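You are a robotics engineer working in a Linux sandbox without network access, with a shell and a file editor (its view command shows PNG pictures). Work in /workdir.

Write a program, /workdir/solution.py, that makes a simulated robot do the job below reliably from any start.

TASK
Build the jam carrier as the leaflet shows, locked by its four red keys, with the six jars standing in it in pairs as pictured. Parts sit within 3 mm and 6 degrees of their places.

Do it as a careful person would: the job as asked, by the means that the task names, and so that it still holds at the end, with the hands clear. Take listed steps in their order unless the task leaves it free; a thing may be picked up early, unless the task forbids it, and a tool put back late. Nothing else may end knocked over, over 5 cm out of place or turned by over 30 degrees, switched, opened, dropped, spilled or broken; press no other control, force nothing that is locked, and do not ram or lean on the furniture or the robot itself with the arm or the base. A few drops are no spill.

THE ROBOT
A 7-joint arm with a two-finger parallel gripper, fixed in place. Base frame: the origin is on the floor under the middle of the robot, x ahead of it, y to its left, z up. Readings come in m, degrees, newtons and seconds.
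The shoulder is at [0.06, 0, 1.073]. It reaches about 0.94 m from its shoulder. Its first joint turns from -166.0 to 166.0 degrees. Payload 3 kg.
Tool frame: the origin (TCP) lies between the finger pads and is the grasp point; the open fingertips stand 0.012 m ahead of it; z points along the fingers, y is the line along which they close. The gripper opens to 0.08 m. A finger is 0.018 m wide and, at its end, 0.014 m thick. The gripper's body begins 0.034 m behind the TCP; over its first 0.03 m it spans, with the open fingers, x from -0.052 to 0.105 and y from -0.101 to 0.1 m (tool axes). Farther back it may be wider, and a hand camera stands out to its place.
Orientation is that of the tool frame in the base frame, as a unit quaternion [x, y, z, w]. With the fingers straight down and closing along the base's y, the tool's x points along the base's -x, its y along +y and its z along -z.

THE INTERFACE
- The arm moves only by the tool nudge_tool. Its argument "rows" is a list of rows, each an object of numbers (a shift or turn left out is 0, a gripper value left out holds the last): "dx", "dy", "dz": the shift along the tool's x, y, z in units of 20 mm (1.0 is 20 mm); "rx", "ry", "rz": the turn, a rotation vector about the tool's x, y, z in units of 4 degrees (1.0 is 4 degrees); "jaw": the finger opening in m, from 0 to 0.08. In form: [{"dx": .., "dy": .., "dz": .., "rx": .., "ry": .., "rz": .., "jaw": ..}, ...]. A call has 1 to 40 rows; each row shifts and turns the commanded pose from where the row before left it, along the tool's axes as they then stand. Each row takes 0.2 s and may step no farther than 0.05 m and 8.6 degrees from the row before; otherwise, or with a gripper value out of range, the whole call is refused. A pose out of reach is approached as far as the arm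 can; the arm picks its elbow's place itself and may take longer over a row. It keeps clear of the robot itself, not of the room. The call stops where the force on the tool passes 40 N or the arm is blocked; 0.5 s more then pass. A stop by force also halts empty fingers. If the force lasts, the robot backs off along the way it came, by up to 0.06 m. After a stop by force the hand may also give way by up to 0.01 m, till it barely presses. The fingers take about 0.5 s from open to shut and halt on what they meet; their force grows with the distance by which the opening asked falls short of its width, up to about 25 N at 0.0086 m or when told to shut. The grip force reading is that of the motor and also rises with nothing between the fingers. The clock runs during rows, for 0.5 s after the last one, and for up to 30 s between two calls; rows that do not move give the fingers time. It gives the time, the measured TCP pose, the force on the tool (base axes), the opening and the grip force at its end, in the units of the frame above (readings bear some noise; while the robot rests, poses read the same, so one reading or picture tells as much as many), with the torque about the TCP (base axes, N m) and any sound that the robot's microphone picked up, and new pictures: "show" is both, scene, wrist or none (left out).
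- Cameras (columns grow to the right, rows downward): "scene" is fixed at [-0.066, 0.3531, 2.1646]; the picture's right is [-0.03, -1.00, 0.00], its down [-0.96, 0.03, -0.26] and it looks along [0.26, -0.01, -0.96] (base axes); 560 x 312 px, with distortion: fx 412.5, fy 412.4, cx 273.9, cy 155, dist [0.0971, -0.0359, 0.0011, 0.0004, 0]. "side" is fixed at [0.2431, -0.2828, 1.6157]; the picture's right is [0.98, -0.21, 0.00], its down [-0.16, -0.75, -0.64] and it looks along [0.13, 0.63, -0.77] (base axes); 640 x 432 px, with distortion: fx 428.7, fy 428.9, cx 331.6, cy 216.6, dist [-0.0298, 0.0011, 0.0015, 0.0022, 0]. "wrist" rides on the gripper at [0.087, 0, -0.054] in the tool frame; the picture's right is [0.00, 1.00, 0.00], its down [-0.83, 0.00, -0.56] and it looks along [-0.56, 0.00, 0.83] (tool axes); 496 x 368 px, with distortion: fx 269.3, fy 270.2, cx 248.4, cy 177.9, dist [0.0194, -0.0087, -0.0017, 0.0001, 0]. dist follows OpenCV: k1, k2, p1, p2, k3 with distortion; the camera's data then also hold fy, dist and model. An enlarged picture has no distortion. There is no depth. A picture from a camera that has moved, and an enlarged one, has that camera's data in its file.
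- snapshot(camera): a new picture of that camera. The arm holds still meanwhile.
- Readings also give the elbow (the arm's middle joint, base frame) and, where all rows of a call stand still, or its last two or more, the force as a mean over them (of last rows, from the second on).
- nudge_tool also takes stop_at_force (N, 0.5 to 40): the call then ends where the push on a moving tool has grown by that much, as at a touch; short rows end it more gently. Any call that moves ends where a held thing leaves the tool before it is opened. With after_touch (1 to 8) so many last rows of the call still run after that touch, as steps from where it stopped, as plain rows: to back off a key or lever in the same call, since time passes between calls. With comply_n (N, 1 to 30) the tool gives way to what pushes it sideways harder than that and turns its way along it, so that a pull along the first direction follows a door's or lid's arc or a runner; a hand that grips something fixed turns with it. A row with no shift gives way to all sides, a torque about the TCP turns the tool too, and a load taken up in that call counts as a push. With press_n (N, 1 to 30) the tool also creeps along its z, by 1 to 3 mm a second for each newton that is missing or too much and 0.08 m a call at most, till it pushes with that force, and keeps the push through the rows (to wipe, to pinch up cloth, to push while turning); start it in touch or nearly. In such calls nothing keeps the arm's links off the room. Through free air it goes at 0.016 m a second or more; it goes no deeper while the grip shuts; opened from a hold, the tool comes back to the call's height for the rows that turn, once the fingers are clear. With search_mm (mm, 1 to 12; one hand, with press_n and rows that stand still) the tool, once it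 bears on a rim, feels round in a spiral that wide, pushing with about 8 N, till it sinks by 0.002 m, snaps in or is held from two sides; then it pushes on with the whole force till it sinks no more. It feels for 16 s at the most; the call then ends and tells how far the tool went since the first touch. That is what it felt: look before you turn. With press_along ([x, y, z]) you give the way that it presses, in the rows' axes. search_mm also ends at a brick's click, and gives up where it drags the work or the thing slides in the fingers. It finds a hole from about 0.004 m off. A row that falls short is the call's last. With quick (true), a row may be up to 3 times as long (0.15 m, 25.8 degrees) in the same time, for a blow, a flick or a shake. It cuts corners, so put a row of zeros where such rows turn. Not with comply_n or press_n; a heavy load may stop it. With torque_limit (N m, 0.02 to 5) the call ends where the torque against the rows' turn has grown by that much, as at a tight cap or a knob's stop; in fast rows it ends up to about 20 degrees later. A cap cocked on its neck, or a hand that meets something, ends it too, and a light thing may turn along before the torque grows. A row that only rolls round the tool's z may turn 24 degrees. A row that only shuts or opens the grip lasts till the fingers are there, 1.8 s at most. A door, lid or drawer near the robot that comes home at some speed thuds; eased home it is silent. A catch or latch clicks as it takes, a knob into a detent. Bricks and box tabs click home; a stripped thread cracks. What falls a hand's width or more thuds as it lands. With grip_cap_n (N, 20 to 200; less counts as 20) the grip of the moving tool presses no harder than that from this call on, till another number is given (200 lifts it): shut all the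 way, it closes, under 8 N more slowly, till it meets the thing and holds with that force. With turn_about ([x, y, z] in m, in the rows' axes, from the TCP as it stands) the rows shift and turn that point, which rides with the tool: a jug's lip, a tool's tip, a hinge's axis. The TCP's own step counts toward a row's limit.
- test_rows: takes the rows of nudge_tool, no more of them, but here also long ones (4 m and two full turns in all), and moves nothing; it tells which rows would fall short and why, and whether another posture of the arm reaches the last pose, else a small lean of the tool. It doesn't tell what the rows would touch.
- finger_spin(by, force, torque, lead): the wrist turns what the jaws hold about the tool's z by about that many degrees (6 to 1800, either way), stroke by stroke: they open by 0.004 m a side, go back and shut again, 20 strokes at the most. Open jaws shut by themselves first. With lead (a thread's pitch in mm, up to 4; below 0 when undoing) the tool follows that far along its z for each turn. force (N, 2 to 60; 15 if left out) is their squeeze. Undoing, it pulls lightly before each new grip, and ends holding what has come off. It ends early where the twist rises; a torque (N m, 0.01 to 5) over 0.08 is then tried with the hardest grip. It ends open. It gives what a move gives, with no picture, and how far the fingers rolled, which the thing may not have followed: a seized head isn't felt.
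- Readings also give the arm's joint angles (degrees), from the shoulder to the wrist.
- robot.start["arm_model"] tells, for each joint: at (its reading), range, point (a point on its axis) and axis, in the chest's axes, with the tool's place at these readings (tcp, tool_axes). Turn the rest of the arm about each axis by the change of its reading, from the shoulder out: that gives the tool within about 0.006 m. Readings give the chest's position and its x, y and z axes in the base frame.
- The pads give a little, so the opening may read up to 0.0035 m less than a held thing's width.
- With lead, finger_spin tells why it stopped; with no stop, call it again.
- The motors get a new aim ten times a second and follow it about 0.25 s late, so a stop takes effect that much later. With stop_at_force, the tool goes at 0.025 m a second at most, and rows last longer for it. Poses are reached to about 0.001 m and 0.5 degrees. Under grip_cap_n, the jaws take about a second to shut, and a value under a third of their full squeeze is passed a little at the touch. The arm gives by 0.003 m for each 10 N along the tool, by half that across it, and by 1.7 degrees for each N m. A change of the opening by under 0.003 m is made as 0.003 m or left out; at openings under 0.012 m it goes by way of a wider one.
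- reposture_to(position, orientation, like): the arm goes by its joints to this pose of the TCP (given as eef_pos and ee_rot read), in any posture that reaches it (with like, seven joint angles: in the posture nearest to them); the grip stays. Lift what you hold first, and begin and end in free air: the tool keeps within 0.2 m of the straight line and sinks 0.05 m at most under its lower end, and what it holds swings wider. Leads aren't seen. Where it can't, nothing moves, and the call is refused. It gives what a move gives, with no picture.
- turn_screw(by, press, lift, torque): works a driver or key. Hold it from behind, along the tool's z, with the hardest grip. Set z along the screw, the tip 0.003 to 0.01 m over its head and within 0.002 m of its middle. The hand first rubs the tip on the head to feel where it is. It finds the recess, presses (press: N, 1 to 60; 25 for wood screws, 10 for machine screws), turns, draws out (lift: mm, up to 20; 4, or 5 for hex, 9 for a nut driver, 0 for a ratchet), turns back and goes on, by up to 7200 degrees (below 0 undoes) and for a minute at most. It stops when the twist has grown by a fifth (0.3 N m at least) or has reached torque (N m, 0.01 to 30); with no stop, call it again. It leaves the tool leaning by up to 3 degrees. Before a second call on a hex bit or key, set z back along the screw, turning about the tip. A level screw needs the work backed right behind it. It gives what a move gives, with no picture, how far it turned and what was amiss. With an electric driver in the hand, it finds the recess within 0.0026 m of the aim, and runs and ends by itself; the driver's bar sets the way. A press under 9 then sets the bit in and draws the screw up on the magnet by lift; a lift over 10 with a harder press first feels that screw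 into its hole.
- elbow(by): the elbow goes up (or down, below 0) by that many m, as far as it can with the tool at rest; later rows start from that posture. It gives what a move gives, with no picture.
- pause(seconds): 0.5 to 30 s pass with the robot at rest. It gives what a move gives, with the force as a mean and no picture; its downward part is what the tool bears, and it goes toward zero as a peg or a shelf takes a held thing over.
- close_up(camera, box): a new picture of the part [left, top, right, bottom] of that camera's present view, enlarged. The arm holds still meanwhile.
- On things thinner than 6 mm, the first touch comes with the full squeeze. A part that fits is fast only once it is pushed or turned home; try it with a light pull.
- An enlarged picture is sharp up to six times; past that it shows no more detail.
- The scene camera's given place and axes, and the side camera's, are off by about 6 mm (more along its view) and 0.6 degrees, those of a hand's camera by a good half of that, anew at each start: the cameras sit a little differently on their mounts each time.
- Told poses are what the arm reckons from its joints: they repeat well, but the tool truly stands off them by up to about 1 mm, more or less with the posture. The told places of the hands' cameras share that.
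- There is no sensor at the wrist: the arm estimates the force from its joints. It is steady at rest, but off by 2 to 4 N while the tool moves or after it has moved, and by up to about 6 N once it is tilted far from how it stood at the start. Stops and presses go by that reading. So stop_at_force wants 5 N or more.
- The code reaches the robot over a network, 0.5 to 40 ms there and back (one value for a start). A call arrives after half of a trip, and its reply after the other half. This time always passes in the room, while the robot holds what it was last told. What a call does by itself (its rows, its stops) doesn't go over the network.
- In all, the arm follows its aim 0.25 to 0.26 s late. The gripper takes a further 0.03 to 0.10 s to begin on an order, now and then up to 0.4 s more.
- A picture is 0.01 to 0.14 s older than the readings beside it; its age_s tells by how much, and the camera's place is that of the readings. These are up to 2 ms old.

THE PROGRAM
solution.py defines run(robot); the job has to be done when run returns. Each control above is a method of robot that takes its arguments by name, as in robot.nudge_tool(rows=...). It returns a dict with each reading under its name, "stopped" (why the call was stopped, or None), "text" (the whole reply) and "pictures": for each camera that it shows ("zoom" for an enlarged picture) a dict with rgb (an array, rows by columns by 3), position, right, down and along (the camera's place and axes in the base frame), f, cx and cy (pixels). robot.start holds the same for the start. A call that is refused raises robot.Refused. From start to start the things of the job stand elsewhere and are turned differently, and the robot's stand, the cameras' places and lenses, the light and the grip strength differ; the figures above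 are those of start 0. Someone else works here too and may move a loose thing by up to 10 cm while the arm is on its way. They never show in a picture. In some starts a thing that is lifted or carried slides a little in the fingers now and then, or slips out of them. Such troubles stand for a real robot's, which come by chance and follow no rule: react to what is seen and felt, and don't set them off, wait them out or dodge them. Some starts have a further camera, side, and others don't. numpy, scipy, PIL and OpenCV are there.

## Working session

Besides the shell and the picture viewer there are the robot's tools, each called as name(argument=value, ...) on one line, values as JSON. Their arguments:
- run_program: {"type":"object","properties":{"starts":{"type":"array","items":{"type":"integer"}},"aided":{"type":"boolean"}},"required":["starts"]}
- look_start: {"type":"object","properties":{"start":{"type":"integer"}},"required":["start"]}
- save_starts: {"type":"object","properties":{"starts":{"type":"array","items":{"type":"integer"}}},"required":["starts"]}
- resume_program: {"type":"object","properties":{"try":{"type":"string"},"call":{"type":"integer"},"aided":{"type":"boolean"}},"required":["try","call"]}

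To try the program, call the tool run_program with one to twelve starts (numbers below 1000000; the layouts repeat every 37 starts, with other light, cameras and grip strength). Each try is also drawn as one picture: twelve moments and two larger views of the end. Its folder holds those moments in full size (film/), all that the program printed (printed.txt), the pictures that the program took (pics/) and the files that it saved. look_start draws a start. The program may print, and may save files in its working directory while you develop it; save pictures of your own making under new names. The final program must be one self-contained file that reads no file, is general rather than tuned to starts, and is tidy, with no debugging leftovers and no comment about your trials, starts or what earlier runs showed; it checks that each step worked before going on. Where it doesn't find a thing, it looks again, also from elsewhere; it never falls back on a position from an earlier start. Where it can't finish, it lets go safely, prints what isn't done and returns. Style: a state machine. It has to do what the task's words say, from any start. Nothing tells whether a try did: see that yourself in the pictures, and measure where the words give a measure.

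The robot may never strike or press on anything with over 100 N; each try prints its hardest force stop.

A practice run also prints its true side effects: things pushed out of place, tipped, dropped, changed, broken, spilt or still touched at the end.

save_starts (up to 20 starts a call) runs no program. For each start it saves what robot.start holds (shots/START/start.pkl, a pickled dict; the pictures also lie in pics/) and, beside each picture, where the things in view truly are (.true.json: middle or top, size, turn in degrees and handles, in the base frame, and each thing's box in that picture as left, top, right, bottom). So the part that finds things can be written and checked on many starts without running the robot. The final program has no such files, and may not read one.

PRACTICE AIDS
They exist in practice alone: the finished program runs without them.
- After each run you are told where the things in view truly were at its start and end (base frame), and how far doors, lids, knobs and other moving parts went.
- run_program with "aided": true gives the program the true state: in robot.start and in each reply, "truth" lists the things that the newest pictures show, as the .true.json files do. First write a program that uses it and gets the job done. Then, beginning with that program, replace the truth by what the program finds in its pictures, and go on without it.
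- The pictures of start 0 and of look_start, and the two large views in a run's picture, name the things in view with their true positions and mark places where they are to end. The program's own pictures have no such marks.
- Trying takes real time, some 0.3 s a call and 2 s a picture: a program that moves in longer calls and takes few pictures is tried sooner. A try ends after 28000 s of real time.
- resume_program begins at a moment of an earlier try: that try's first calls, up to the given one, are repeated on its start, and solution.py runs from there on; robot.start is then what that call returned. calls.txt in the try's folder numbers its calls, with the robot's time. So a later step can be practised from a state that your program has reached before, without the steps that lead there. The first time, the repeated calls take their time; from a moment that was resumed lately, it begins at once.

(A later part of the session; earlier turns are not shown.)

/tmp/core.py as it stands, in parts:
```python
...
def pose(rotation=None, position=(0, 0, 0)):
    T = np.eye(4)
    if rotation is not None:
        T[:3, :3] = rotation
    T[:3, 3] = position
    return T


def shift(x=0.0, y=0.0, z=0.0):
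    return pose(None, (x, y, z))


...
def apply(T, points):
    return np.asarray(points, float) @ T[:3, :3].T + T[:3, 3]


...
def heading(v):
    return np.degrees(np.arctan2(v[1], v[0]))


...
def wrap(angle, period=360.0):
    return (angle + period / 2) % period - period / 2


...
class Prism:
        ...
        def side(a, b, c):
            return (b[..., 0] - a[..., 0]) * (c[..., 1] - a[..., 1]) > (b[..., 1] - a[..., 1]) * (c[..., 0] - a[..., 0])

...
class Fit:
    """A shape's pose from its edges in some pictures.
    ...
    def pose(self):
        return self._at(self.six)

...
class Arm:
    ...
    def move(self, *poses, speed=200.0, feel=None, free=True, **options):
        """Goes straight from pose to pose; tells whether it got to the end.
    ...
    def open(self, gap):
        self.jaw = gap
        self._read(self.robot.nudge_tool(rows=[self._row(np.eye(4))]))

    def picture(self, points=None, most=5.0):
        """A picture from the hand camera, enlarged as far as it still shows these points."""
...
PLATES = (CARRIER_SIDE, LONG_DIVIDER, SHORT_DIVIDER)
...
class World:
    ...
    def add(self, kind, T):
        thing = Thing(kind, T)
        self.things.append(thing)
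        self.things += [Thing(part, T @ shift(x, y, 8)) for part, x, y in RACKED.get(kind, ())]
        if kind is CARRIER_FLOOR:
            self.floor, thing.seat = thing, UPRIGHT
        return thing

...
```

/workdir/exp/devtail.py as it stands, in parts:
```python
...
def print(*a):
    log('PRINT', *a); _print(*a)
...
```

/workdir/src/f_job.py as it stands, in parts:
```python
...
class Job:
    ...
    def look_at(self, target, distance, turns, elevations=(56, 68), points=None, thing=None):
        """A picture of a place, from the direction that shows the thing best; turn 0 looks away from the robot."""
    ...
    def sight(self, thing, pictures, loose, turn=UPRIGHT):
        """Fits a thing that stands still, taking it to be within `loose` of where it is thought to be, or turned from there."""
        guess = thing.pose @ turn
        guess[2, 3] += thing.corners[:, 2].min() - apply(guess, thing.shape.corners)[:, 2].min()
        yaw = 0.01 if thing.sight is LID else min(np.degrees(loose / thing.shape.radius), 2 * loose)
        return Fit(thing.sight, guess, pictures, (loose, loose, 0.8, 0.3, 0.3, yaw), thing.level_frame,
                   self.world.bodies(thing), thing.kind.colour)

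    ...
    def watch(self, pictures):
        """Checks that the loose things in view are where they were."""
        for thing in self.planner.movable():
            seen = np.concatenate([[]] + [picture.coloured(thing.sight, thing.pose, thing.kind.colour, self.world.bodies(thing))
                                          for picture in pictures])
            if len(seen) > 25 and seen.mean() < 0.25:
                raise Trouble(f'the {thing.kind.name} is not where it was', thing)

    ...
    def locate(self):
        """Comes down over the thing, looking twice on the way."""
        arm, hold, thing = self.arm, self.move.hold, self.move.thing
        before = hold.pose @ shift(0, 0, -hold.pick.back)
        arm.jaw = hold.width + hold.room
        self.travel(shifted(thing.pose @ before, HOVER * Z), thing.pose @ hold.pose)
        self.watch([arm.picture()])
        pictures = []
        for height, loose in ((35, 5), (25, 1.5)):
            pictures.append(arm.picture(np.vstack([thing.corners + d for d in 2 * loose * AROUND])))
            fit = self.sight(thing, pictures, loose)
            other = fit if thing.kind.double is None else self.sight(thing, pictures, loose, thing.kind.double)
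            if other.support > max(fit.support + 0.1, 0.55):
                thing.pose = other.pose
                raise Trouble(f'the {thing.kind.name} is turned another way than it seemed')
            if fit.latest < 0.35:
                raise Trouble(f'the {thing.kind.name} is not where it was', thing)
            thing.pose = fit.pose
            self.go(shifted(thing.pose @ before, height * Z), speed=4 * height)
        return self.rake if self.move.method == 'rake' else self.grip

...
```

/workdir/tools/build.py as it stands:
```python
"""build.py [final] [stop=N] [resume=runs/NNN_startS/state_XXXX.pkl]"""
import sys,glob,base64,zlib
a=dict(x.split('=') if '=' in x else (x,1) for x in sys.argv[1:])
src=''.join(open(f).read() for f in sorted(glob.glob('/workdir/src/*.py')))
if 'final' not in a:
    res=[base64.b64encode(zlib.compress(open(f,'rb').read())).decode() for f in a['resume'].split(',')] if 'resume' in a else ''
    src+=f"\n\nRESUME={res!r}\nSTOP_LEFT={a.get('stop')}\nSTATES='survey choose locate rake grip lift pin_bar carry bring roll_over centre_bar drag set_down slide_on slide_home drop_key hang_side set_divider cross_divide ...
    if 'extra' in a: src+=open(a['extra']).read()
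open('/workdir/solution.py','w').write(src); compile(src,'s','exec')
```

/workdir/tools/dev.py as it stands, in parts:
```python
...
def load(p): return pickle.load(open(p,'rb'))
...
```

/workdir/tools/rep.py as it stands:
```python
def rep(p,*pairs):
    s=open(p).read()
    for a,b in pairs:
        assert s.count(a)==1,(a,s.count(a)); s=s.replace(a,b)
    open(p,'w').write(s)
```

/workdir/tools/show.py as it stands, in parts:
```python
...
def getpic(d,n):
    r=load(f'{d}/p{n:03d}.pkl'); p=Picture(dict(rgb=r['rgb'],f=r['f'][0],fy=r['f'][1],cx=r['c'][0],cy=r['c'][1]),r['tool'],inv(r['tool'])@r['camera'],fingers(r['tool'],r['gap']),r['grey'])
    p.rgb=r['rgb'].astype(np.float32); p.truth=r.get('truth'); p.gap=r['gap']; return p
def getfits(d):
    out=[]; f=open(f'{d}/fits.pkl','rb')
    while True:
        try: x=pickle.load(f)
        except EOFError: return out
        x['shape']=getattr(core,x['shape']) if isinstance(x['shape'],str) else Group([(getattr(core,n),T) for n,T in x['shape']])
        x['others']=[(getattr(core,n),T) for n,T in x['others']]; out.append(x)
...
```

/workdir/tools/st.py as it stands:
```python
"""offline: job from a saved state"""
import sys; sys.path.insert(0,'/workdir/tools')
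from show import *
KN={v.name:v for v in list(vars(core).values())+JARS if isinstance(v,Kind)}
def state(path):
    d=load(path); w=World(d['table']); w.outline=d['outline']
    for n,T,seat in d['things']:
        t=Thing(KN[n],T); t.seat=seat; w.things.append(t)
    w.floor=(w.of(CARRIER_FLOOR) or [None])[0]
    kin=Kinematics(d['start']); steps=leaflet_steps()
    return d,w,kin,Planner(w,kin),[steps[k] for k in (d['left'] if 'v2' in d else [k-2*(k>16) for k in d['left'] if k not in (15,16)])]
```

View /workdir/pics/m.png

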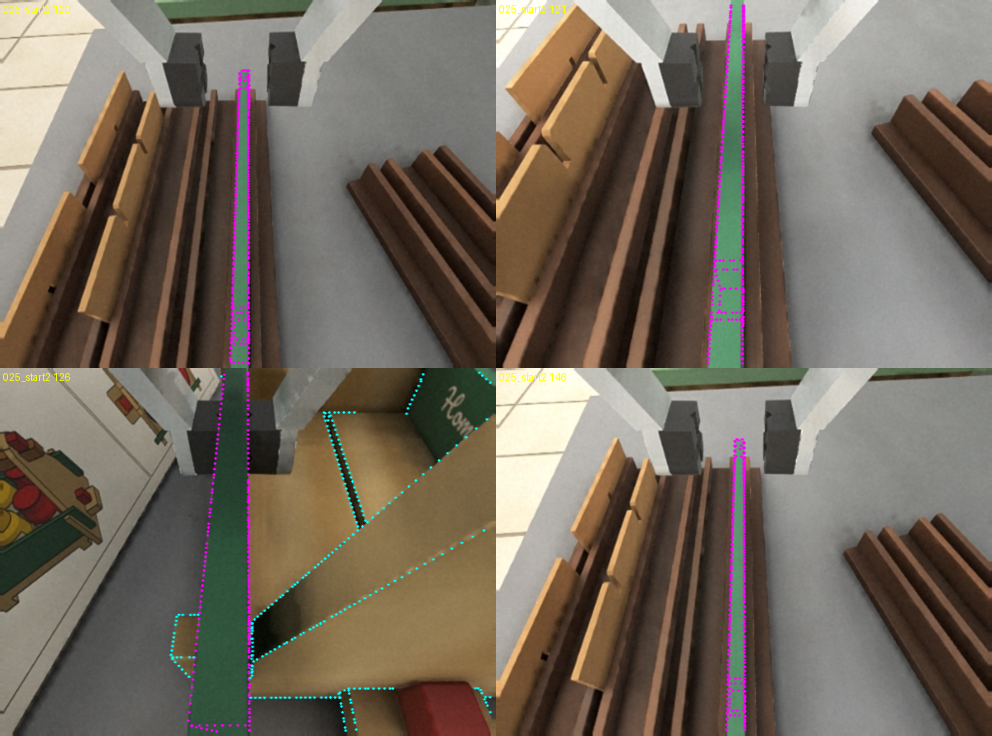

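```bash
cd /workdir && sed -n 1,235p src/b_vision.py
```

```text
# ---------------------------------------------------------------- pictures

# Ranges of hue (degrees) and saturation in the plane of log(red / green) and log(blue / green), the table being grey,
# each with the least brightness for which it holds.
HUES = dict(wood=[(-81, -47, 0.2, 0.9, 0), (-100, -47, 0.1, 0.4, 240)], brown=[(-52, -22, 0.17, 0.7, 0)],
            green=[(-168, -124, 0.22, 9, 0)], red=[(-14, 10, 0.45, 9, 0)], purple=[(30, 74, 0.22, 9, 0)],
            yellow=[(-98, -73, 0.36, 9, 0), (-80, -50, 0.8, 9, 0)])


def ramp(value, width):
    return np.clip(0.5 + value / width, 0, 1)


class Picture:
    """A picture without distortion, with the camera's pose and the hand's parts that are in front."""

    def __init__(self, data, tool, mount, in_front=(), grey=(0, 0)):
        rgb = np.ascontiguousarray(data['rgb'])
        self.f = np.array([data['f'], data.get('fy', data['f'])], float)
        self.c = np.array([data['cx'], data['cy']], float)
        self.size = np.array(rgb.shape[1::-1])
        if np.any(data.get('dist', 0)):
            K = np.array([[self.f[0], 0, self.c[0]], [0, self.f[1], self.c[1]], [0, 0, 1]])
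            maps = cv2.initUndistortRectifyMap(K, np.array(data['dist'], float), None, K, rgb.shape[1::-1], cv2.CV_32F)
            rgb = cv2.remap(rgb, *maps, cv2.INTER_CUBIC, borderMode=cv2.BORDER_REPLICATE)
        self.rgb = cv2.GaussianBlur(rgb.astype(np.float32), (0, 0), 0.6)
        self.tool, self.camera = tool, tool @ mount
        self.in_front, self.grey = list(in_front), grey
        self.maps = {}

    def project(self, points):
        v = (points - self.camera[:3, 3]) @ self.camera[:3, :3]
        return v[..., :2] / np.maximum(v[..., 2:], 1.0) * self.f + self.c

    def shows(self, pixels, border=2):
        return ((pixels > border) & (pixels < self.size - 1 - border)).all(-1)

    def ray(self, pixels):
        return unit(np.concatenate([(pixels - self.c) / self.f, np.ones(np.shape(pixels)[:-1] + (1,))], -1)
                    @ self.camera[:3, :3].T)

    def chroma(self):
        light = np.log(cv2.GaussianBlur(self.rgb, (0, 0), 0.6).clip(0) + 6)
        return light[..., [0, 2]] - light[..., [1]] - np.float32(self.grey)

    def colour(self, name):
        """How much each pixel is of that colour, from 0 to 1."""
        if name not in self.maps:
            chroma = self.chroma()
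            hue, saturation = heading(chroma.transpose(2, 0, 1)), np.linalg.norm(chroma, axis=2)
            light = self.rgb.max(2)
            if name == 'paper':
                share = ramp(0.2 - saturation, 0.08) * ramp(light / np.median(light[saturation < 0.1]) - 1.17, 0.12)
            else:
                share = np.max([ramp(np.minimum(hue - low, high - hue), 6) * (light >= bright)
                                * ramp(np.minimum(saturation - least, most - saturation), 0.1)
                                for low, high, least, most, bright in HUES[name]], 0)
            self.maps[name] = share.astype(np.float32)
        return self.maps[name]

    def coloured(self, shape, T, colour, others):
        """For each point of a shape that should be in plain view, how much it is of that colour."""
        points, eye = apply(T, shape.skin), self.camera[:3, 3]
        points = points[(((shape.normals @ T[:3, :3].T) * unit(eye - points)).sum(1) > 0.3) & self.shows(self.project(points), 6)]
        points = points[~hidden_by(others + self.in_front, points, eye)]
        return sample(self.colour(colour), self.project(points)) if len(points) else np.empty(0)

    def silhouette(self, bodies, grow=0):
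        mask = np.zeros(self.size[::-1], np.uint8)
        for shape, T in bodies:
            for prism in shape.prisms:
                low, high = (self.project(apply(T, prism.lift(prism.a, h))) for h in (prism.low, prism.high))
                ahead = prism.following
                faces = [low[prism.outer], high[prism.outer]] + list(np.stack([low, low[ahead], high[ahead], high], 1))
                for face in faces:
                    cv2.fillPoly(mask, [np.clip(face * 8, -8e4, 8e4).astype(np.int32)], 1, shift=3)
        return cv2.dilate(mask, np.ones((2 * grow + 1,) * 2, np.uint8)) > 0

    def edge_distance(self, colour):
        """For each of eight directions, how many pixels it is to the nearest such edge beside that colour."""
        if ('edges', colour) not in self.maps:
            light = np.log(cv2.GaussianBlur(self.rgb, (0, 0), 0.8).clip(0) + 25) * 1000
            gu, gv = cv2.Sobel(light, -1, 1, 0), cv2.Sobel(light, -1, 0, 1)
            best = np.hypot(gu, gv).argmax(2)[..., None]
            gu, gv = (np.take_along_axis(g, best, 2)[..., 0] for g in (gu, gv))
            edge = cv2.Canny(gu.astype(np.int16), gv.astype(np.int16), 130, 260, L2gradient=True) > 0
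            if colour is not None:
                edge &= cv2.dilate(self.colour(colour), np.ones((5, 5))) > 0.4
            turn = np.degrees(np.arctan2(gv, gu))
            self.maps['edges', colour] = np.stack([
                cv2.distanceTransform((~(edge & (np.abs(wrap(turn - 22.5 * k, 180)) < 26))).astype(np.uint8),
                                      cv2.DIST_L2, 3) for k in range(8)]).clip(0, 255).round().astype(np.uint8)
        return self.maps['edges', colour]

    def near_edge(self, colour, pixels, normals, spread):
        """From 0 to 1, how near each pixel is to an edge beside that colour whose normal has about that heading."""
        u, v = np.clip(pixels + 0.5, 0, self.size - 1).astype(int).transpose(2, 0, 1)
        return np.exp(-0.5 * (self.edge_distance(colour)[np.round(normals / 22.5).astype(int) % 8, v, u] / spread) ** 2)


def sample(image, pixels):
    flat = pixels.reshape(-1, 2).astype(np.float32)
    padded = np.resize(flat, (-(-len(flat) // 1000), 1000, 2))
    values = cv2.remap(image, padded, None, cv2.INTER_LINEAR, borderMode=cv2.BORDER_REPLICATE)
    return values.reshape((-1,) + image.shape[2:])[:len(flat)].reshape(pixels.shape[:-1] + image.shape[2:])


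class Edges:
    """The points on a shape's edges that a picture should show."""

    def __init__(self, picture, shape, T, others=(), spacing=4.0):
        self.picture = picture
        eye = apply(inv(T), picture.camera[:3, 3])
        rim = shape.rim
        view = unit(eye - rim[:, :3])
        first, second = (view * rim[:, 6:9]).sum(1), (view * rim[:, 9:12]).sum(1)
        outline = (first > 0) != (second > 0)
        keep = outline | ((first > 0) & (second > 0) & (rim[:, 12] == 0))
        keep &= picture.shows(picture.project(apply(T, rim[:, :3])), 4)
        rim, outline = rim[keep], outline[keep]
        points = apply(T, rim[:, :3])
        step = picture.project(apply(T, rim[:, :3] + rim[:, 3:6] * shape.pitch)) - picture.project(points)
        run = np.floor(np.cumsum(np.minimum(np.linalg.norm(step, axis=1), spacing)) / spacing)
        keep = np.diff(run, prepend=-1) > 0
        keep[keep] = ~shape.hides(rim[keep, :3] + 0.2 * (rim[keep, 6:9] + rim[keep, 9:12]), eye)
        rim, outline, step = rim[keep], outline[keep], step[keep]
        out, across = rim[:, 6:9] + rim[:, 9:12], np.cross(rim[:, 3:6], eye - rim[:, :3])
        bulge = unit(np.where(outline[:, None], across * (across * out).sum(1, keepdims=True), out))
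        rim[:, :3] += rim[:, 13:] * (bulge - 2 * out / (out * out).sum(1, keepdims=True))
        points = apply(T, rim[:, :3])
        pixels = picture.project(points)
        normal = unit(step[:, ::-1] * (1, -1))
        outward = picture.project(apply(T, rim[:, :3] + rim[:, 6:9] + rim[:, 9:12])) - pixels
        normal *= np.where((normal * outward).sum(1) < 0, -1, 1)[:, None]
        depth = np.linalg.norm(points - picture.camera[:3, 3], axis=1)
        keep = np.ones(len(points), bool)
        for side in (-2.5, 2.5):
            beside = picture.camera[:3, 3] + picture.ray(pixels + side * normal) * (depth - 1.5)[:, None]
            keep &= ~hidden_by(list(others) + picture.in_front, beside, picture.camera[:3, 3])
        self.local, self.outline = rim[keep, :3], outline[keep]
        self.pixels, self.normal, self.scale = pixels[keep], normal[keep], picture.f[0] / depth[keep]
        self.count = int(keep.sum())

    def read(self, colour=None, reach=2.0):
        """Reads the contrast along a short line across each point."""
        half = int(np.clip(reach * np.median(self.scale), 4, 30))
        self.offsets = np.arange(-half - 1, half + 1.1, 0.5)
        line = self.pixels[:, None] + self.normal[:, None] * self.offsets[:, None]
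        along = self.normal[:, None, ::-1] * (1, -1)
        profile = sum(sample(self.picture.rgb, line + k * along) for k in (-1.2, 0, 1.2)) / 3
        self.change = change = np.linalg.norm(profile[:, 4:] - profile[:, :-4], axis=2)
        contrast = change / (np.linalg.norm(profile[:, 4:] + profile[:, :-4], axis=2) / 2 + 40)
        self.offsets, line = self.offsets[2:-2], line[:, 2:-2]
        self.strength = contrast ** 2 / (contrast ** 2 + 0.06 ** 2) * self.picture.shows(line)
        if colour is not None:
            own = self.picture.colour(colour)
            self.strength *= 0.25 + 0.75 * np.maximum(sample(own, line - 1.5 * self.normal[:, None]),
                                                      sample(own, line - 3.0 * self.normal[:, None]))
        self.strength[:, [0, -1]] = 0
        self.strength[:, 1:-1] *= (change[:, 1:-1] >= change[:, :-2]) & (change[:, 1:-1] > change[:, 2:])
        return self

    def predicted(self, T):
        return ((self.picture.project(apply(T, self.local)) - self.pixels) * self.normal).sum(1)

    def match(self, predicted, spread):
        """The offset of the likeliest edge near each predicted offset, and how much it counts."""
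        miss = (self.offsets - predicted[:, None]) / (spread * np.hypot(self.scale, 1.5))[:, None]
        merit = self.strength * np.exp(-0.5 * miss ** 2)
        rows, best = np.arange(self.count), np.clip(merit.argmax(1), 1, len(self.offsets) - 2)
        a, b, c = (self.change[rows, best + k] for k in (-1, 0, 1))
        return self.offsets[best] + 0.25 * np.clip((a - c) / np.minimum(a - 2 * b + c, -1e-6), -1, 1), merit[rows, best]

    def nearness(self, poses, colour, blur):
        """For each pose, how well the points lie on like edges of the picture."""
        pixels = self.picture.project(self.local @ poses[:, :3, :3].transpose(0, 2, 1) + poses[:, None, :3, 3])
        near = self.picture.near_edge(colour, pixels, heading(self.normal.T), np.hypot(blur * self.scale, 0.9))
        return (near * np.where(self.outline, 1.0, 0.5)).sum(1)


def slopes(predict, size=6):
    base = predict(np.zeros(size))
    return base, np.stack([(predict(0.01 * e) - base) / 0.01 for e in np.eye(size)], 1)


class Fit:
    """A shape's pose from its edges in some pictures.

    The first guess is trusted to within `slack`: three shifts and three turns in the axes of `frame`.
    `support` tells what share of the outline was found, and `latest` what share in the last picture.
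    """

    def __init__(self, shape, guess, pictures, slack, frame=None, others=(), colour=None):
        self.shape, self.pictures, self.others, self.colour = shape, pictures, others, colour
        self.frame = guess @ shift(*shape.middle) if frame is None else frame
        self.within = inv(self.frame) @ guess
        self.slack = np.array(slack, float)
        self.six = np.zeros(6)
        self.support, self.latest, self.seen = 0.0, 0.0, 0
        self._scan()
        for spreads in ((1.0, 0.8, 0.6), (0.6, 0.45, 0.45)):
            edges = [e.read(colour) for e in self._edges(4.0)]
            for spread in spreads if edges else ():
                self._refine(edges, spread)

    @property
    def pose(self):
        return self._at(self.six)

    def _at(self, six):
        return self.frame @ motion(six) @ self.within

    def _edges(self, spacing):
        edges = [Edges(p, self.shape, self.pose, self.others, spacing) for p in self.pictures]
        return [e for e in edges if e.count > 3]

    def _scan(self):
        """Tries many poses within the slack, in ever smaller clouds round the best."""
        random = np.random.default_rng(0)
        lever = np.r_[1, 1, 1, np.full(3, np.radians(self.shape.radius))]
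        width = np.max(self.slack * lever)
        leaders = np.zeros((1, 6))
        while width > 0.6:
            edges = self._edges(4.0)
            total = sum(e.count for e in edges)
            if not edges:
                return
            if total > 240:
                edges = self._edges(total / 50)
            count = 2000 if len(leaders) == 1 else 900
            cloud = random.normal(size=(count, 6)) * np.minimum(self.slack, width / lever)
            trials = np.vstack([leaders, np.resize(leaders, (count, 6)) + cloud])
            width /= 3
```

```bash
cd /workdir && sed -n 235,262p src/b_vision.py; grep -n "def fit\|class LoggedFit\|fits.pkl" -B1 -A10 exp/devtail.py | sed -n 1,40p; python - <<'E'
import json,glob
f=glob.glob('shots/2/pics/*scene*.true.json')[0]; d=json.load(open(f)); print(str(d)[:900])
E
```

```text
            width /= 3
            poses = self._at(trials)
            score = sum(e.nearness(poses, self.colour, width) for e in edges) / sum(e.count for e in edges)
            score -= 0.004 * ((trials / self.slack) ** 2).sum(1)
            leaders = []
            while len(leaders) < 20 and score.max() > -np.inf:
                leaders.append(trials[score.argmax()])
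                score[np.linalg.norm((trials - leaders[-1]) * lever, axis=1) < 1.5 * width] = -np.inf
            self.six = leaders[0]

    def _refine(self, edges, spread):
        H, g = np.diag(self.slack ** -2.0), -self.six / self.slack ** 2
        merits = []
        for e in edges:
            predicted, J = slopes(lambda d: e.predicted(self._at(self.six + d)))
            found, merit = e.match(predicted, spread)
            weight = merit / (0.8 ** 2 + (0.5 * e.scale) ** 2)
            H, g = H + J.T @ (J * weight[:, None]), g + J.T @ (weight * (found - predicted))
            merits.append(merit[e.outline])
        self.six = self.six + np.linalg.solve(H, g)
        self.latest = merits[-1].sum() / max(len(merits[-1]), 1)
        merits = np.concatenate(merits)
        self.support, self.seen = merits.sum() / max(len(merits), 1), len(merits)


class Search:
    """Looks for a shape of some colour anywhere on a round patch of the table.

40-        log('   fit', who, _NAMES.get(id(shape), 'group'), [getattr(p, 'n', 0) for p in pictures], 'six', self.six, 'sup %.2f n %d' % (self.support, self.seen))
41:        with open('fits.pkl', 'ab') as f:
42-            pickle.dump(dict(who=who, shape=_NAMES.get(id(shape)) or [(_NAMES[id(s)], T) for s, T in shape.bodies], guess=guess, pose=self.pose, slack=slack, frame=self.frame, colour=self.colour,
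43-                             pics=[getattr(p, 'n', 0) for p in pictures], others=[(_NAMES[id(s)], T) for s, T in self.others]), f)
44-Fit.__init__ = _fit_init
45-_mv = Arm.move
46-def _move(self, *poses, **k):
47-    ok = _mv(self, *poses, **k)
48-    if poses and (not ok or not k.get('free', True) or k.get('feel')):
49-        d = (self.tool[:3, 3] - poses[-1][:3, 3]); job = _D['job']
50-        R = job.world.floor.pose[:3, :3] if job.world.floor else np.eye(3)
51-        extra = ''
{'time_s': 0.0, 'things': [{'name': 'carrier floor', 'centre': [0.511, -0.33, 0.752], 'size': [0.254, 0.136, 0.024], 'yaw': -57.0, 'tilt': 0, 'foot_top_z': [0.74, 0.764]}, {'name': 'carrier end', 'centre': [0.715, -0.249, 0.827], 'size': [0.156, 0.01, 0.159], 'yaw': -124.0, 'tilt': 0, 'foot_top_z': [0.748, 0.907], 'box': [182, 86, 228, 105]}, {'name': 'carrier side', 'centre': [0.645, -0.079, 0.771], 'size': [0.226, 0.008, 0.046], 'yaw': -140.0, 'tilt': 0, 'foot_top_z': [0.748, 0.794], 'box': [144, 130, 201, 150]}, {'name': 'short divider', 'centre': [0.649, 0.027, 0.766], 'size': [0.118, 0.004, 0.036], 'yaw': -140.0, 'tilt': 0, 'foot_top_z': [0.748, 0.784], 'box': [132, 151, 167, 163]}, {'name': 'carrier end', 'centre': [0.756, -0.278, 0.827], 'size': [0.156, 0.01, 0.159], 'yaw': -124.0, 'tilt': 0, 'foot_top_z': [0.748, 0.907], 'box': [183, 72, 228, 92]}, {'name': 'carrier side', 'centr
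```

```bash
cd /workdir && cat > tools/platex.py <<'E'
import sys; sys.path.insert(0,'/workdir/tools')
from st import *
import json
NM={'SIDE':'carrier side','LONG':'long divider','SHORT':'short divider'}
out={k:[] for k in NM}
for run in sorted(g for a in sys.argv[1:] for g in glob.glob('runs/%s_start*'%a)):
    s=int(run.split('start')[1]); tr=[t for f in glob.glob(f'shots/{s}/pics/*.true.json') for t in json.load(open(f))['things']]
    if not os.path.exists(run+'/fits.pkl'): continue
    F=getfits(run); first=None; used=set()
    for x in F:
        n=next((k for k in NM if x['shape'] is getattr(core,k)),None)
        if n is None or x['who']!='sight': continue
        C=[np.array(t['centre'])*1000 for t in tr if t['name']==NM[n]]
        if not C: continue
        mid=lambda T: apply(T,x['shape'].middle); c=min(C,key=lambda c:np.linalg.norm(c-mid(x['guess'])))
        if np.linalg.norm(c-mid(x['guess']))>8 or x['guess'][2,2]<0.9 or tuple(c) in used: continue
        err=lambda T:(mid(T)-c)@T[:3,0]
        if x['slack'][0]==5: first=(err(x['guess']),err(x['pose']))
        elif x['slack'][0]==1.5 and first: out[n].append((*first,err(x['pose']),s)); first=None; used.add(tuple(c))
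for k,v in out.items():
    v=np.array(v); print(k,len(v),'sd',v[:,:3].std(0).round(2),'mean',v[:,:3].mean(0).round(2),'worst',v[np.argsort(-np.abs(v[:,2]))[:6]].round(1).tolist())
E
OMP_NUM_THREADS=1 python tools/platex.py 021 022 023 025; cat /tmp/o1 | cut -c1-200 | grep -E "FAIL|ROUTE|LOOP|rake| of "; wc -l /tmp/o1
```

```text
SIDE 38 sd [0.67 0.96 0.65] mean [-0.01  0.51  0.22] worst [[-0.3, 2.6, 2.4, 2.0], [1.1, 2.7, 2.3, 18.0], [1.3, 1.2, 1.1, 16.0], [-1.3, -0.7, -0.8, 14.0], [-0.2, 0.7, 0.8, 7.0], [0.6, 0.6, 0.8, 16.0]]
LONG 17 sd [0.74 0.78 0.77] mean [-0.02  0.22 -0.01] worst [[-0.8, 2.5, 2.7, 4.0], [-0.4, 0.9, 0.7, 10.0], [-0.2, -0.6, -0.7, 10.0], [-0.8, -0.4, -0.6, 15.0], [-0.6, -0.6, -0.5, 14.0], [-0.5, -0.4, -0.5, 11.0]]
SHORT 32 sd [0.79 0.91 0.77] mean [-0.05  0.14  0.19] worst [[1.5, -3.3, -3.0, 4.0], [-0.2, 1.7, 1.5, 5.0], [0.1, 1.3, 1.3, 10.0], [-0.1, 1.1, 1.0, 10.0], [0.4, 1.0, 1.0, 10.0], [0.3, 1.1, 0.9, 11.0]]
7 /tmp/o1
```

```bash
cd /workdir && cat > /tmp/a7.py <<'E'
import sys; sys.path.insert(0,'/workdir/tools')
from st import *
np.set_printoptions(precision=1,suppress=True,linewidth=160)
tot=collections.Counter()
for run in sys.argv[1:]:
    for x in getfits(run):
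        if x['who']!='see_held' or x['slack'][0]!=1: continue
        n=next(k for k in ('SIDE','LONG','SHORT','END','BAR','KEY','LID','JAR') if x['shape'] is getattr(core,k))
        if n in('LID','JAR','KEY'): continue
        p=getpic(run,x['pics'][0]); 
        a=Fit(x['shape'],x['guess'],[p],x['slack'],x['frame'],x['others'],x['colour'])
        b=Fit(x['shape'],x['guess'],[p],(5,.2,5,.2,1,.2),x['frame'],x['others'],x['colour']); tot[n]+=1
        if b.support>a.support+0.015 and np.abs(a.six-b.six).max()>0.8: print(run[5:],n,x['pics'],'a',a.six[[0,2,4]],'%.3f'%a.support,'b',b.six[[0,2,4]],'%.3f'%b.support,flush=True)
print(tot)
E
OMP_NUM_THREADS=1 timeout 570 python /tmp/a7.py runs/025_start2 runs/025_start18 runs/025_start4 runs/025_start6 runs/023_start1[0456]
```

```text
025_start18 END [30] a [ 0.5 -0.1  0.6] 0.913 b [-0.7  0.5  0.4] 0.942
023_start10 END [53] a [0.6 0.2 0.5] 0.876 b [-0.2  0.6  0.3] 0.902
023_start15 BAR [178] a [ 0.2 -0.  -0.1] 0.631 b [ 1.1 -0.3 -0.2] 0.674
Counter({'SIDE': 108, 'END': 80, 'SHORT': 72, 'LONG': 42, 'BAR': 20})
```

```bash
cd /workdir && python - <<'E'
import sys; sys.path.insert(0,'tools')
from rep import rep
rep('src/f_job.py',
('''        """Comes down over the thing, looking twice on the way."""
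        arm, hold, thing = self.arm, self.move.hold, self.move.thing
        before = hold.pose @ shift(0, 0, -hold.pick.back)
''','''        """Comes down over the thing, looking twice on the way. A plate, which is then seen edge on, is first seen from the side."""
        arm, hold, thing = self.arm, self.move.hold, self.move.thing
        before, pictures = hold.pose @ shift(0, 0, -hold.pick.back), []
        if thing.kind in PLATES and thing.stance == 0:
            across = heading(thing.pose[:3, 1]) - heading(thing.middle - arm.kinematics.shoulder)
            turns = sorted((wrap(across + side + turn) for side in (0, 180) for turn in (0, 25, -25)), key=abs)
            pictures = self.look_at(thing.middle, 270, turns, (60, 72), thing.corners * 1.0, thing)
'''.replace("thing.corners * 1.0","thing.corners")),
('''        self.watch([arm.picture()])
        pictures = []
''','''        self.watch([arm.picture()])
'''))
E
grep -B22 "TROUBLE the long divider does not go in" runs/025_start6/log.txt | cut -c1-170;  grep -B8 -A10 "TROUBLE the key is not where" runs/025_start4/log.txt | cut -c1-170
```

```text
fit sight LONG [84] six [2.4 -0.2 0.2 -0.1 0. 0.1] sup 0.96 n 169
fit sight LONG [84, 85] six [-0. -0.2 0.2 -0.1 0.1 0.1] sup 0.92 n 354
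fit sight LONG [84, 85] six [1.5 -0.1 0. -0. -0.1 0.1] sup 0.92 n 324
== grip long divider call 278 t 375.1 cpu 58 mb 394 q [94. 32. 4. 116. -4. 32. -29.]
move grip True err [0.1 -0.7 -0.1] ang 0.30 F [0.6 0.2 1.1] gap 17.6
closed 4.1 F [0.6 0.7 0.6]
== lift long divider call 280 t 377.7 cpu 58 mb 394 q [94. 35. 4. 116. -5. 30. -29.]
move lift True err [-0.3 -0.2 -0.] ang 0.32 F [1.1 -0.5 0.6] gap 4.1 part-seat [330.6 167.5 25.9 0.1 0.2 162.8]
== carry long divider call 281 t 379.7 cpu 58 mb 394 q [93. 31. 5. 117. -5. 33. -29.]
fit see_held LONG [86] six [-0.7 -0. -0.1 -0. 0. -0.] sup 0.92 n 151
== bring long divider call 282 t 379.7 cpu 58 mb 394 q [93. 31. 5. 117. -5. 33. -29.]
== set_divider long divider call 285 t 386.9 cpu 59 mb 394 q [82. 29. -25. 109. 16. 45. 56.]
fit see_held LONG [87] six [-0.2 -0. 0.6 -0. -0. 0.] sup 0.80 n 150
fit see_carrier group [87] six [-0.9 0.5 -0.6 -0.2 0. -0.1] sup 0.61 n 350
fit see_held LONG [88] six [-0.4 -0. 0.3 -0. -0.4 0.] sup 0.72 n 154
fit see_carrier group [88] six [-0.7 0.1 0. -0. -0. 0.] sup 0.84 n 115
move go True err [0. -0.6 0.2] ang 0.30 F [-0.3 -0.2 4.2] gap 4.1 part-seat [0. -0.8 7.2 -0.3 -0. -0.1]
move go True err [0.4 -1.3 2.1] ang 0.54 F [1.3 2. 8.2] gap 4.1 part-seat [0. -1.4 3.4 -0.1 0.5 -0.1]
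move push True err [0.5 -1.3 3.2] ang 0.54 F [2.3 2.6 9.1] gap 4.1 part-seat [0.1 -1.4 3. -0.1 0.5 -0.1]
fit see_held LONG [89] six [-0.1 0. 0.1 -0. -0.9 0.] sup 0.94 n 149
fit see_carrier group [89] six [-0.3 -0.6 -0.2 -0.1 -0. 0.1] sup 0.67 n 48
expect 5.1 of 4.0 [-0.3 -0.8 2.8 -0.1 1.4 -0.1]
TROUBLE the long divider does not go in call 292 pic 89
== verify key call 298 t 400.4 cpu 67 mb 294 q [16. 56. 5. 61. 30. 82. -124.]
fit see_carrier group [92, 93, 91] six [5.6 0.8 1.1 0.1 0. 0.3] sup 0.79 n 394
fit measure KEY [92, 93, 91] six [-0.6 -0.2 0.2 -0.1 4.5 0.2] sup 0.71 n 93
RESULT key True [-0.6 -0.2 0.2 -0.1 4.5 0.2] sup 0.71 n 93
== choose left 14 call 305 t 411.0 cpu 68 mb 294 q [25. 26. -2. 99. 0. 55. -45.]
== locate key call 305 t 411.0 cpu 68 mb 294 q [25. 26. -2. 99. 0. 55. -45.]
fit sight KEY [95] six [-11.8 -2.3 1.2 0. 0.2 -1.2] sup 0.32 n 151
fit sight KEY [95] six [-12.5 -2.2 1.7 0.1 0.3 -0.6] sup 0.40 n 170
TROUBLE the key is not where it was call 310 pic 95
== recover key call 310 t 416.2 cpu 68 mb 294 q [22. -3. 8. 158. 85. 32. -137.]
move back_off True err [0.3 0.6 -0.1] ang 0.16 F [-0.6 0.1 1.4] gap 30.1
== search key call 312 t 419.3 cpu 68 mb 294 q [20. -22. 7. 162. 65. 40. -115.]
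REFUSED reposture_to it found no way there; nothing moved [-1.3541876133965545, -46.31730280887852, 46.81192820067941, 160.31437476889562, 49.22545319600907, 61.938698707
REFUSED reposture_to it found no way there; nothing moved [-2.117345843334707, -47.20553286996282, 48.22795863511073, 160.26403934244058, 48.65463068417786, 62.7279769846
REFUSED reposture_to it found no way there; nothing moved [-2.8685013141275775, -48.07979307385297, 49.62171810189718, 160.21449557881053, 48.092785924083366, 63.50484169
REFUSED reposture_to it found no way there; nothing moved [-3.608639366120162, -48.941230245519804, 50.99503488757496, 160.16567848817172, 47.53918190676902, 64.270311898
REFUSED reposture_to it found no way there; nothing moved [-4.337935941157529, -49.79004916141686, 52.34823545001026, 160.1175764659742, 46.99368703230968, 65.02456956399
REFUSED reposture_to it found no way there; nothing moved [-5.057257964482531, -50.62725882469866, 53.682928358016326, 160.07013233265798, 46.45565286316606, 65.768511285
REFUSED reposture_to it found no way there; nothing moved [-5.767083148008096, -51.45341523812447, 55.0, 160.02331457990417, 45.924722083249094, 66.50263112666916, 15.560
```

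```bash
cd /workdir; cut -c1-200 /tmp/o1 | tail -25; pkill -f chain.py; sed -i 's/^DROP = .*/DROP = dict(key=0.5, jar=0.3, bar=0.5)/' exp/x_drop.py; python tools/build.py extra=exp/x_drop.py && python -c "import runpy; runpy.run_path('solution.py')" && echo ok
```

```text
0 start7_0140 table r313  [set_down key w16 20>20] [set_down key w16 37>53] [set_down key w16 30>60] [drop_key key w16 38>38] 14s
1 start10_0785 table r601  [set_down key w38 45>45] [set_down key w16 30>60] [pin_bar key w16 0>0] 5s
2 start11_0609 table r446  [set_down key w16 52>38] [pin_bar key w16 0>0] 3s
3 start14_0192 table r388  [set_down key w38 25>25] [set_down key w16 30>60] [drop_key key w16 38>38] 6s
4 start14_0138 table r463  [set_down key w16 62>28] [set_down key w16 30>60] [drop_key key w16 38>38] 5s
5 start10_0225 table r521  [set_down key w16 0>0] [set_down key w16 37>53] [set_down key w16 48>42] [drop_key key w16 38>38] 24s
6 start10_0816 table r523  [set_down key w16 28>28] [set_down key w16 48>42] [pin_bar key w16 0>0] 7s
7 start8_0184 table r499  [set_down damson w45 0>0] [set_down key w16 0>0] [set_down key w16 37>53] [set_down key w16 30>60] [drop_key key w16 38>38] 16s
8 start8_0151 on24 r548  FAIL 50s
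9 start16_0168 table r561  [set_down key w16 20>20] [set_down key w16 37>53] [set_down key w16 30>60] [drop_key key w16 38>38] 11s
10 start14_0664 table r476  [pin_bar key w16 52>38] 1s
11 start15_0156 table r658  [set_down key w16 20>20] [set_down key w16 62>28] [set_down key w16 52>38] [drop_key key w16 38>38] 6s
12 start11_0188 table r511  [set_down key w38 25>25] [set_down key w16 30>60] [drop_key key w16 38>38] 6s
13 start7_0140 table r496  [set_down key w16 0>0] [set_down key w16 30>60] [drop_key key w16 38>38] 8s
14 start11_0609 table r440  [set_down key w16 30>60] [pin_bar key w16 0>0] 3s
ok
```

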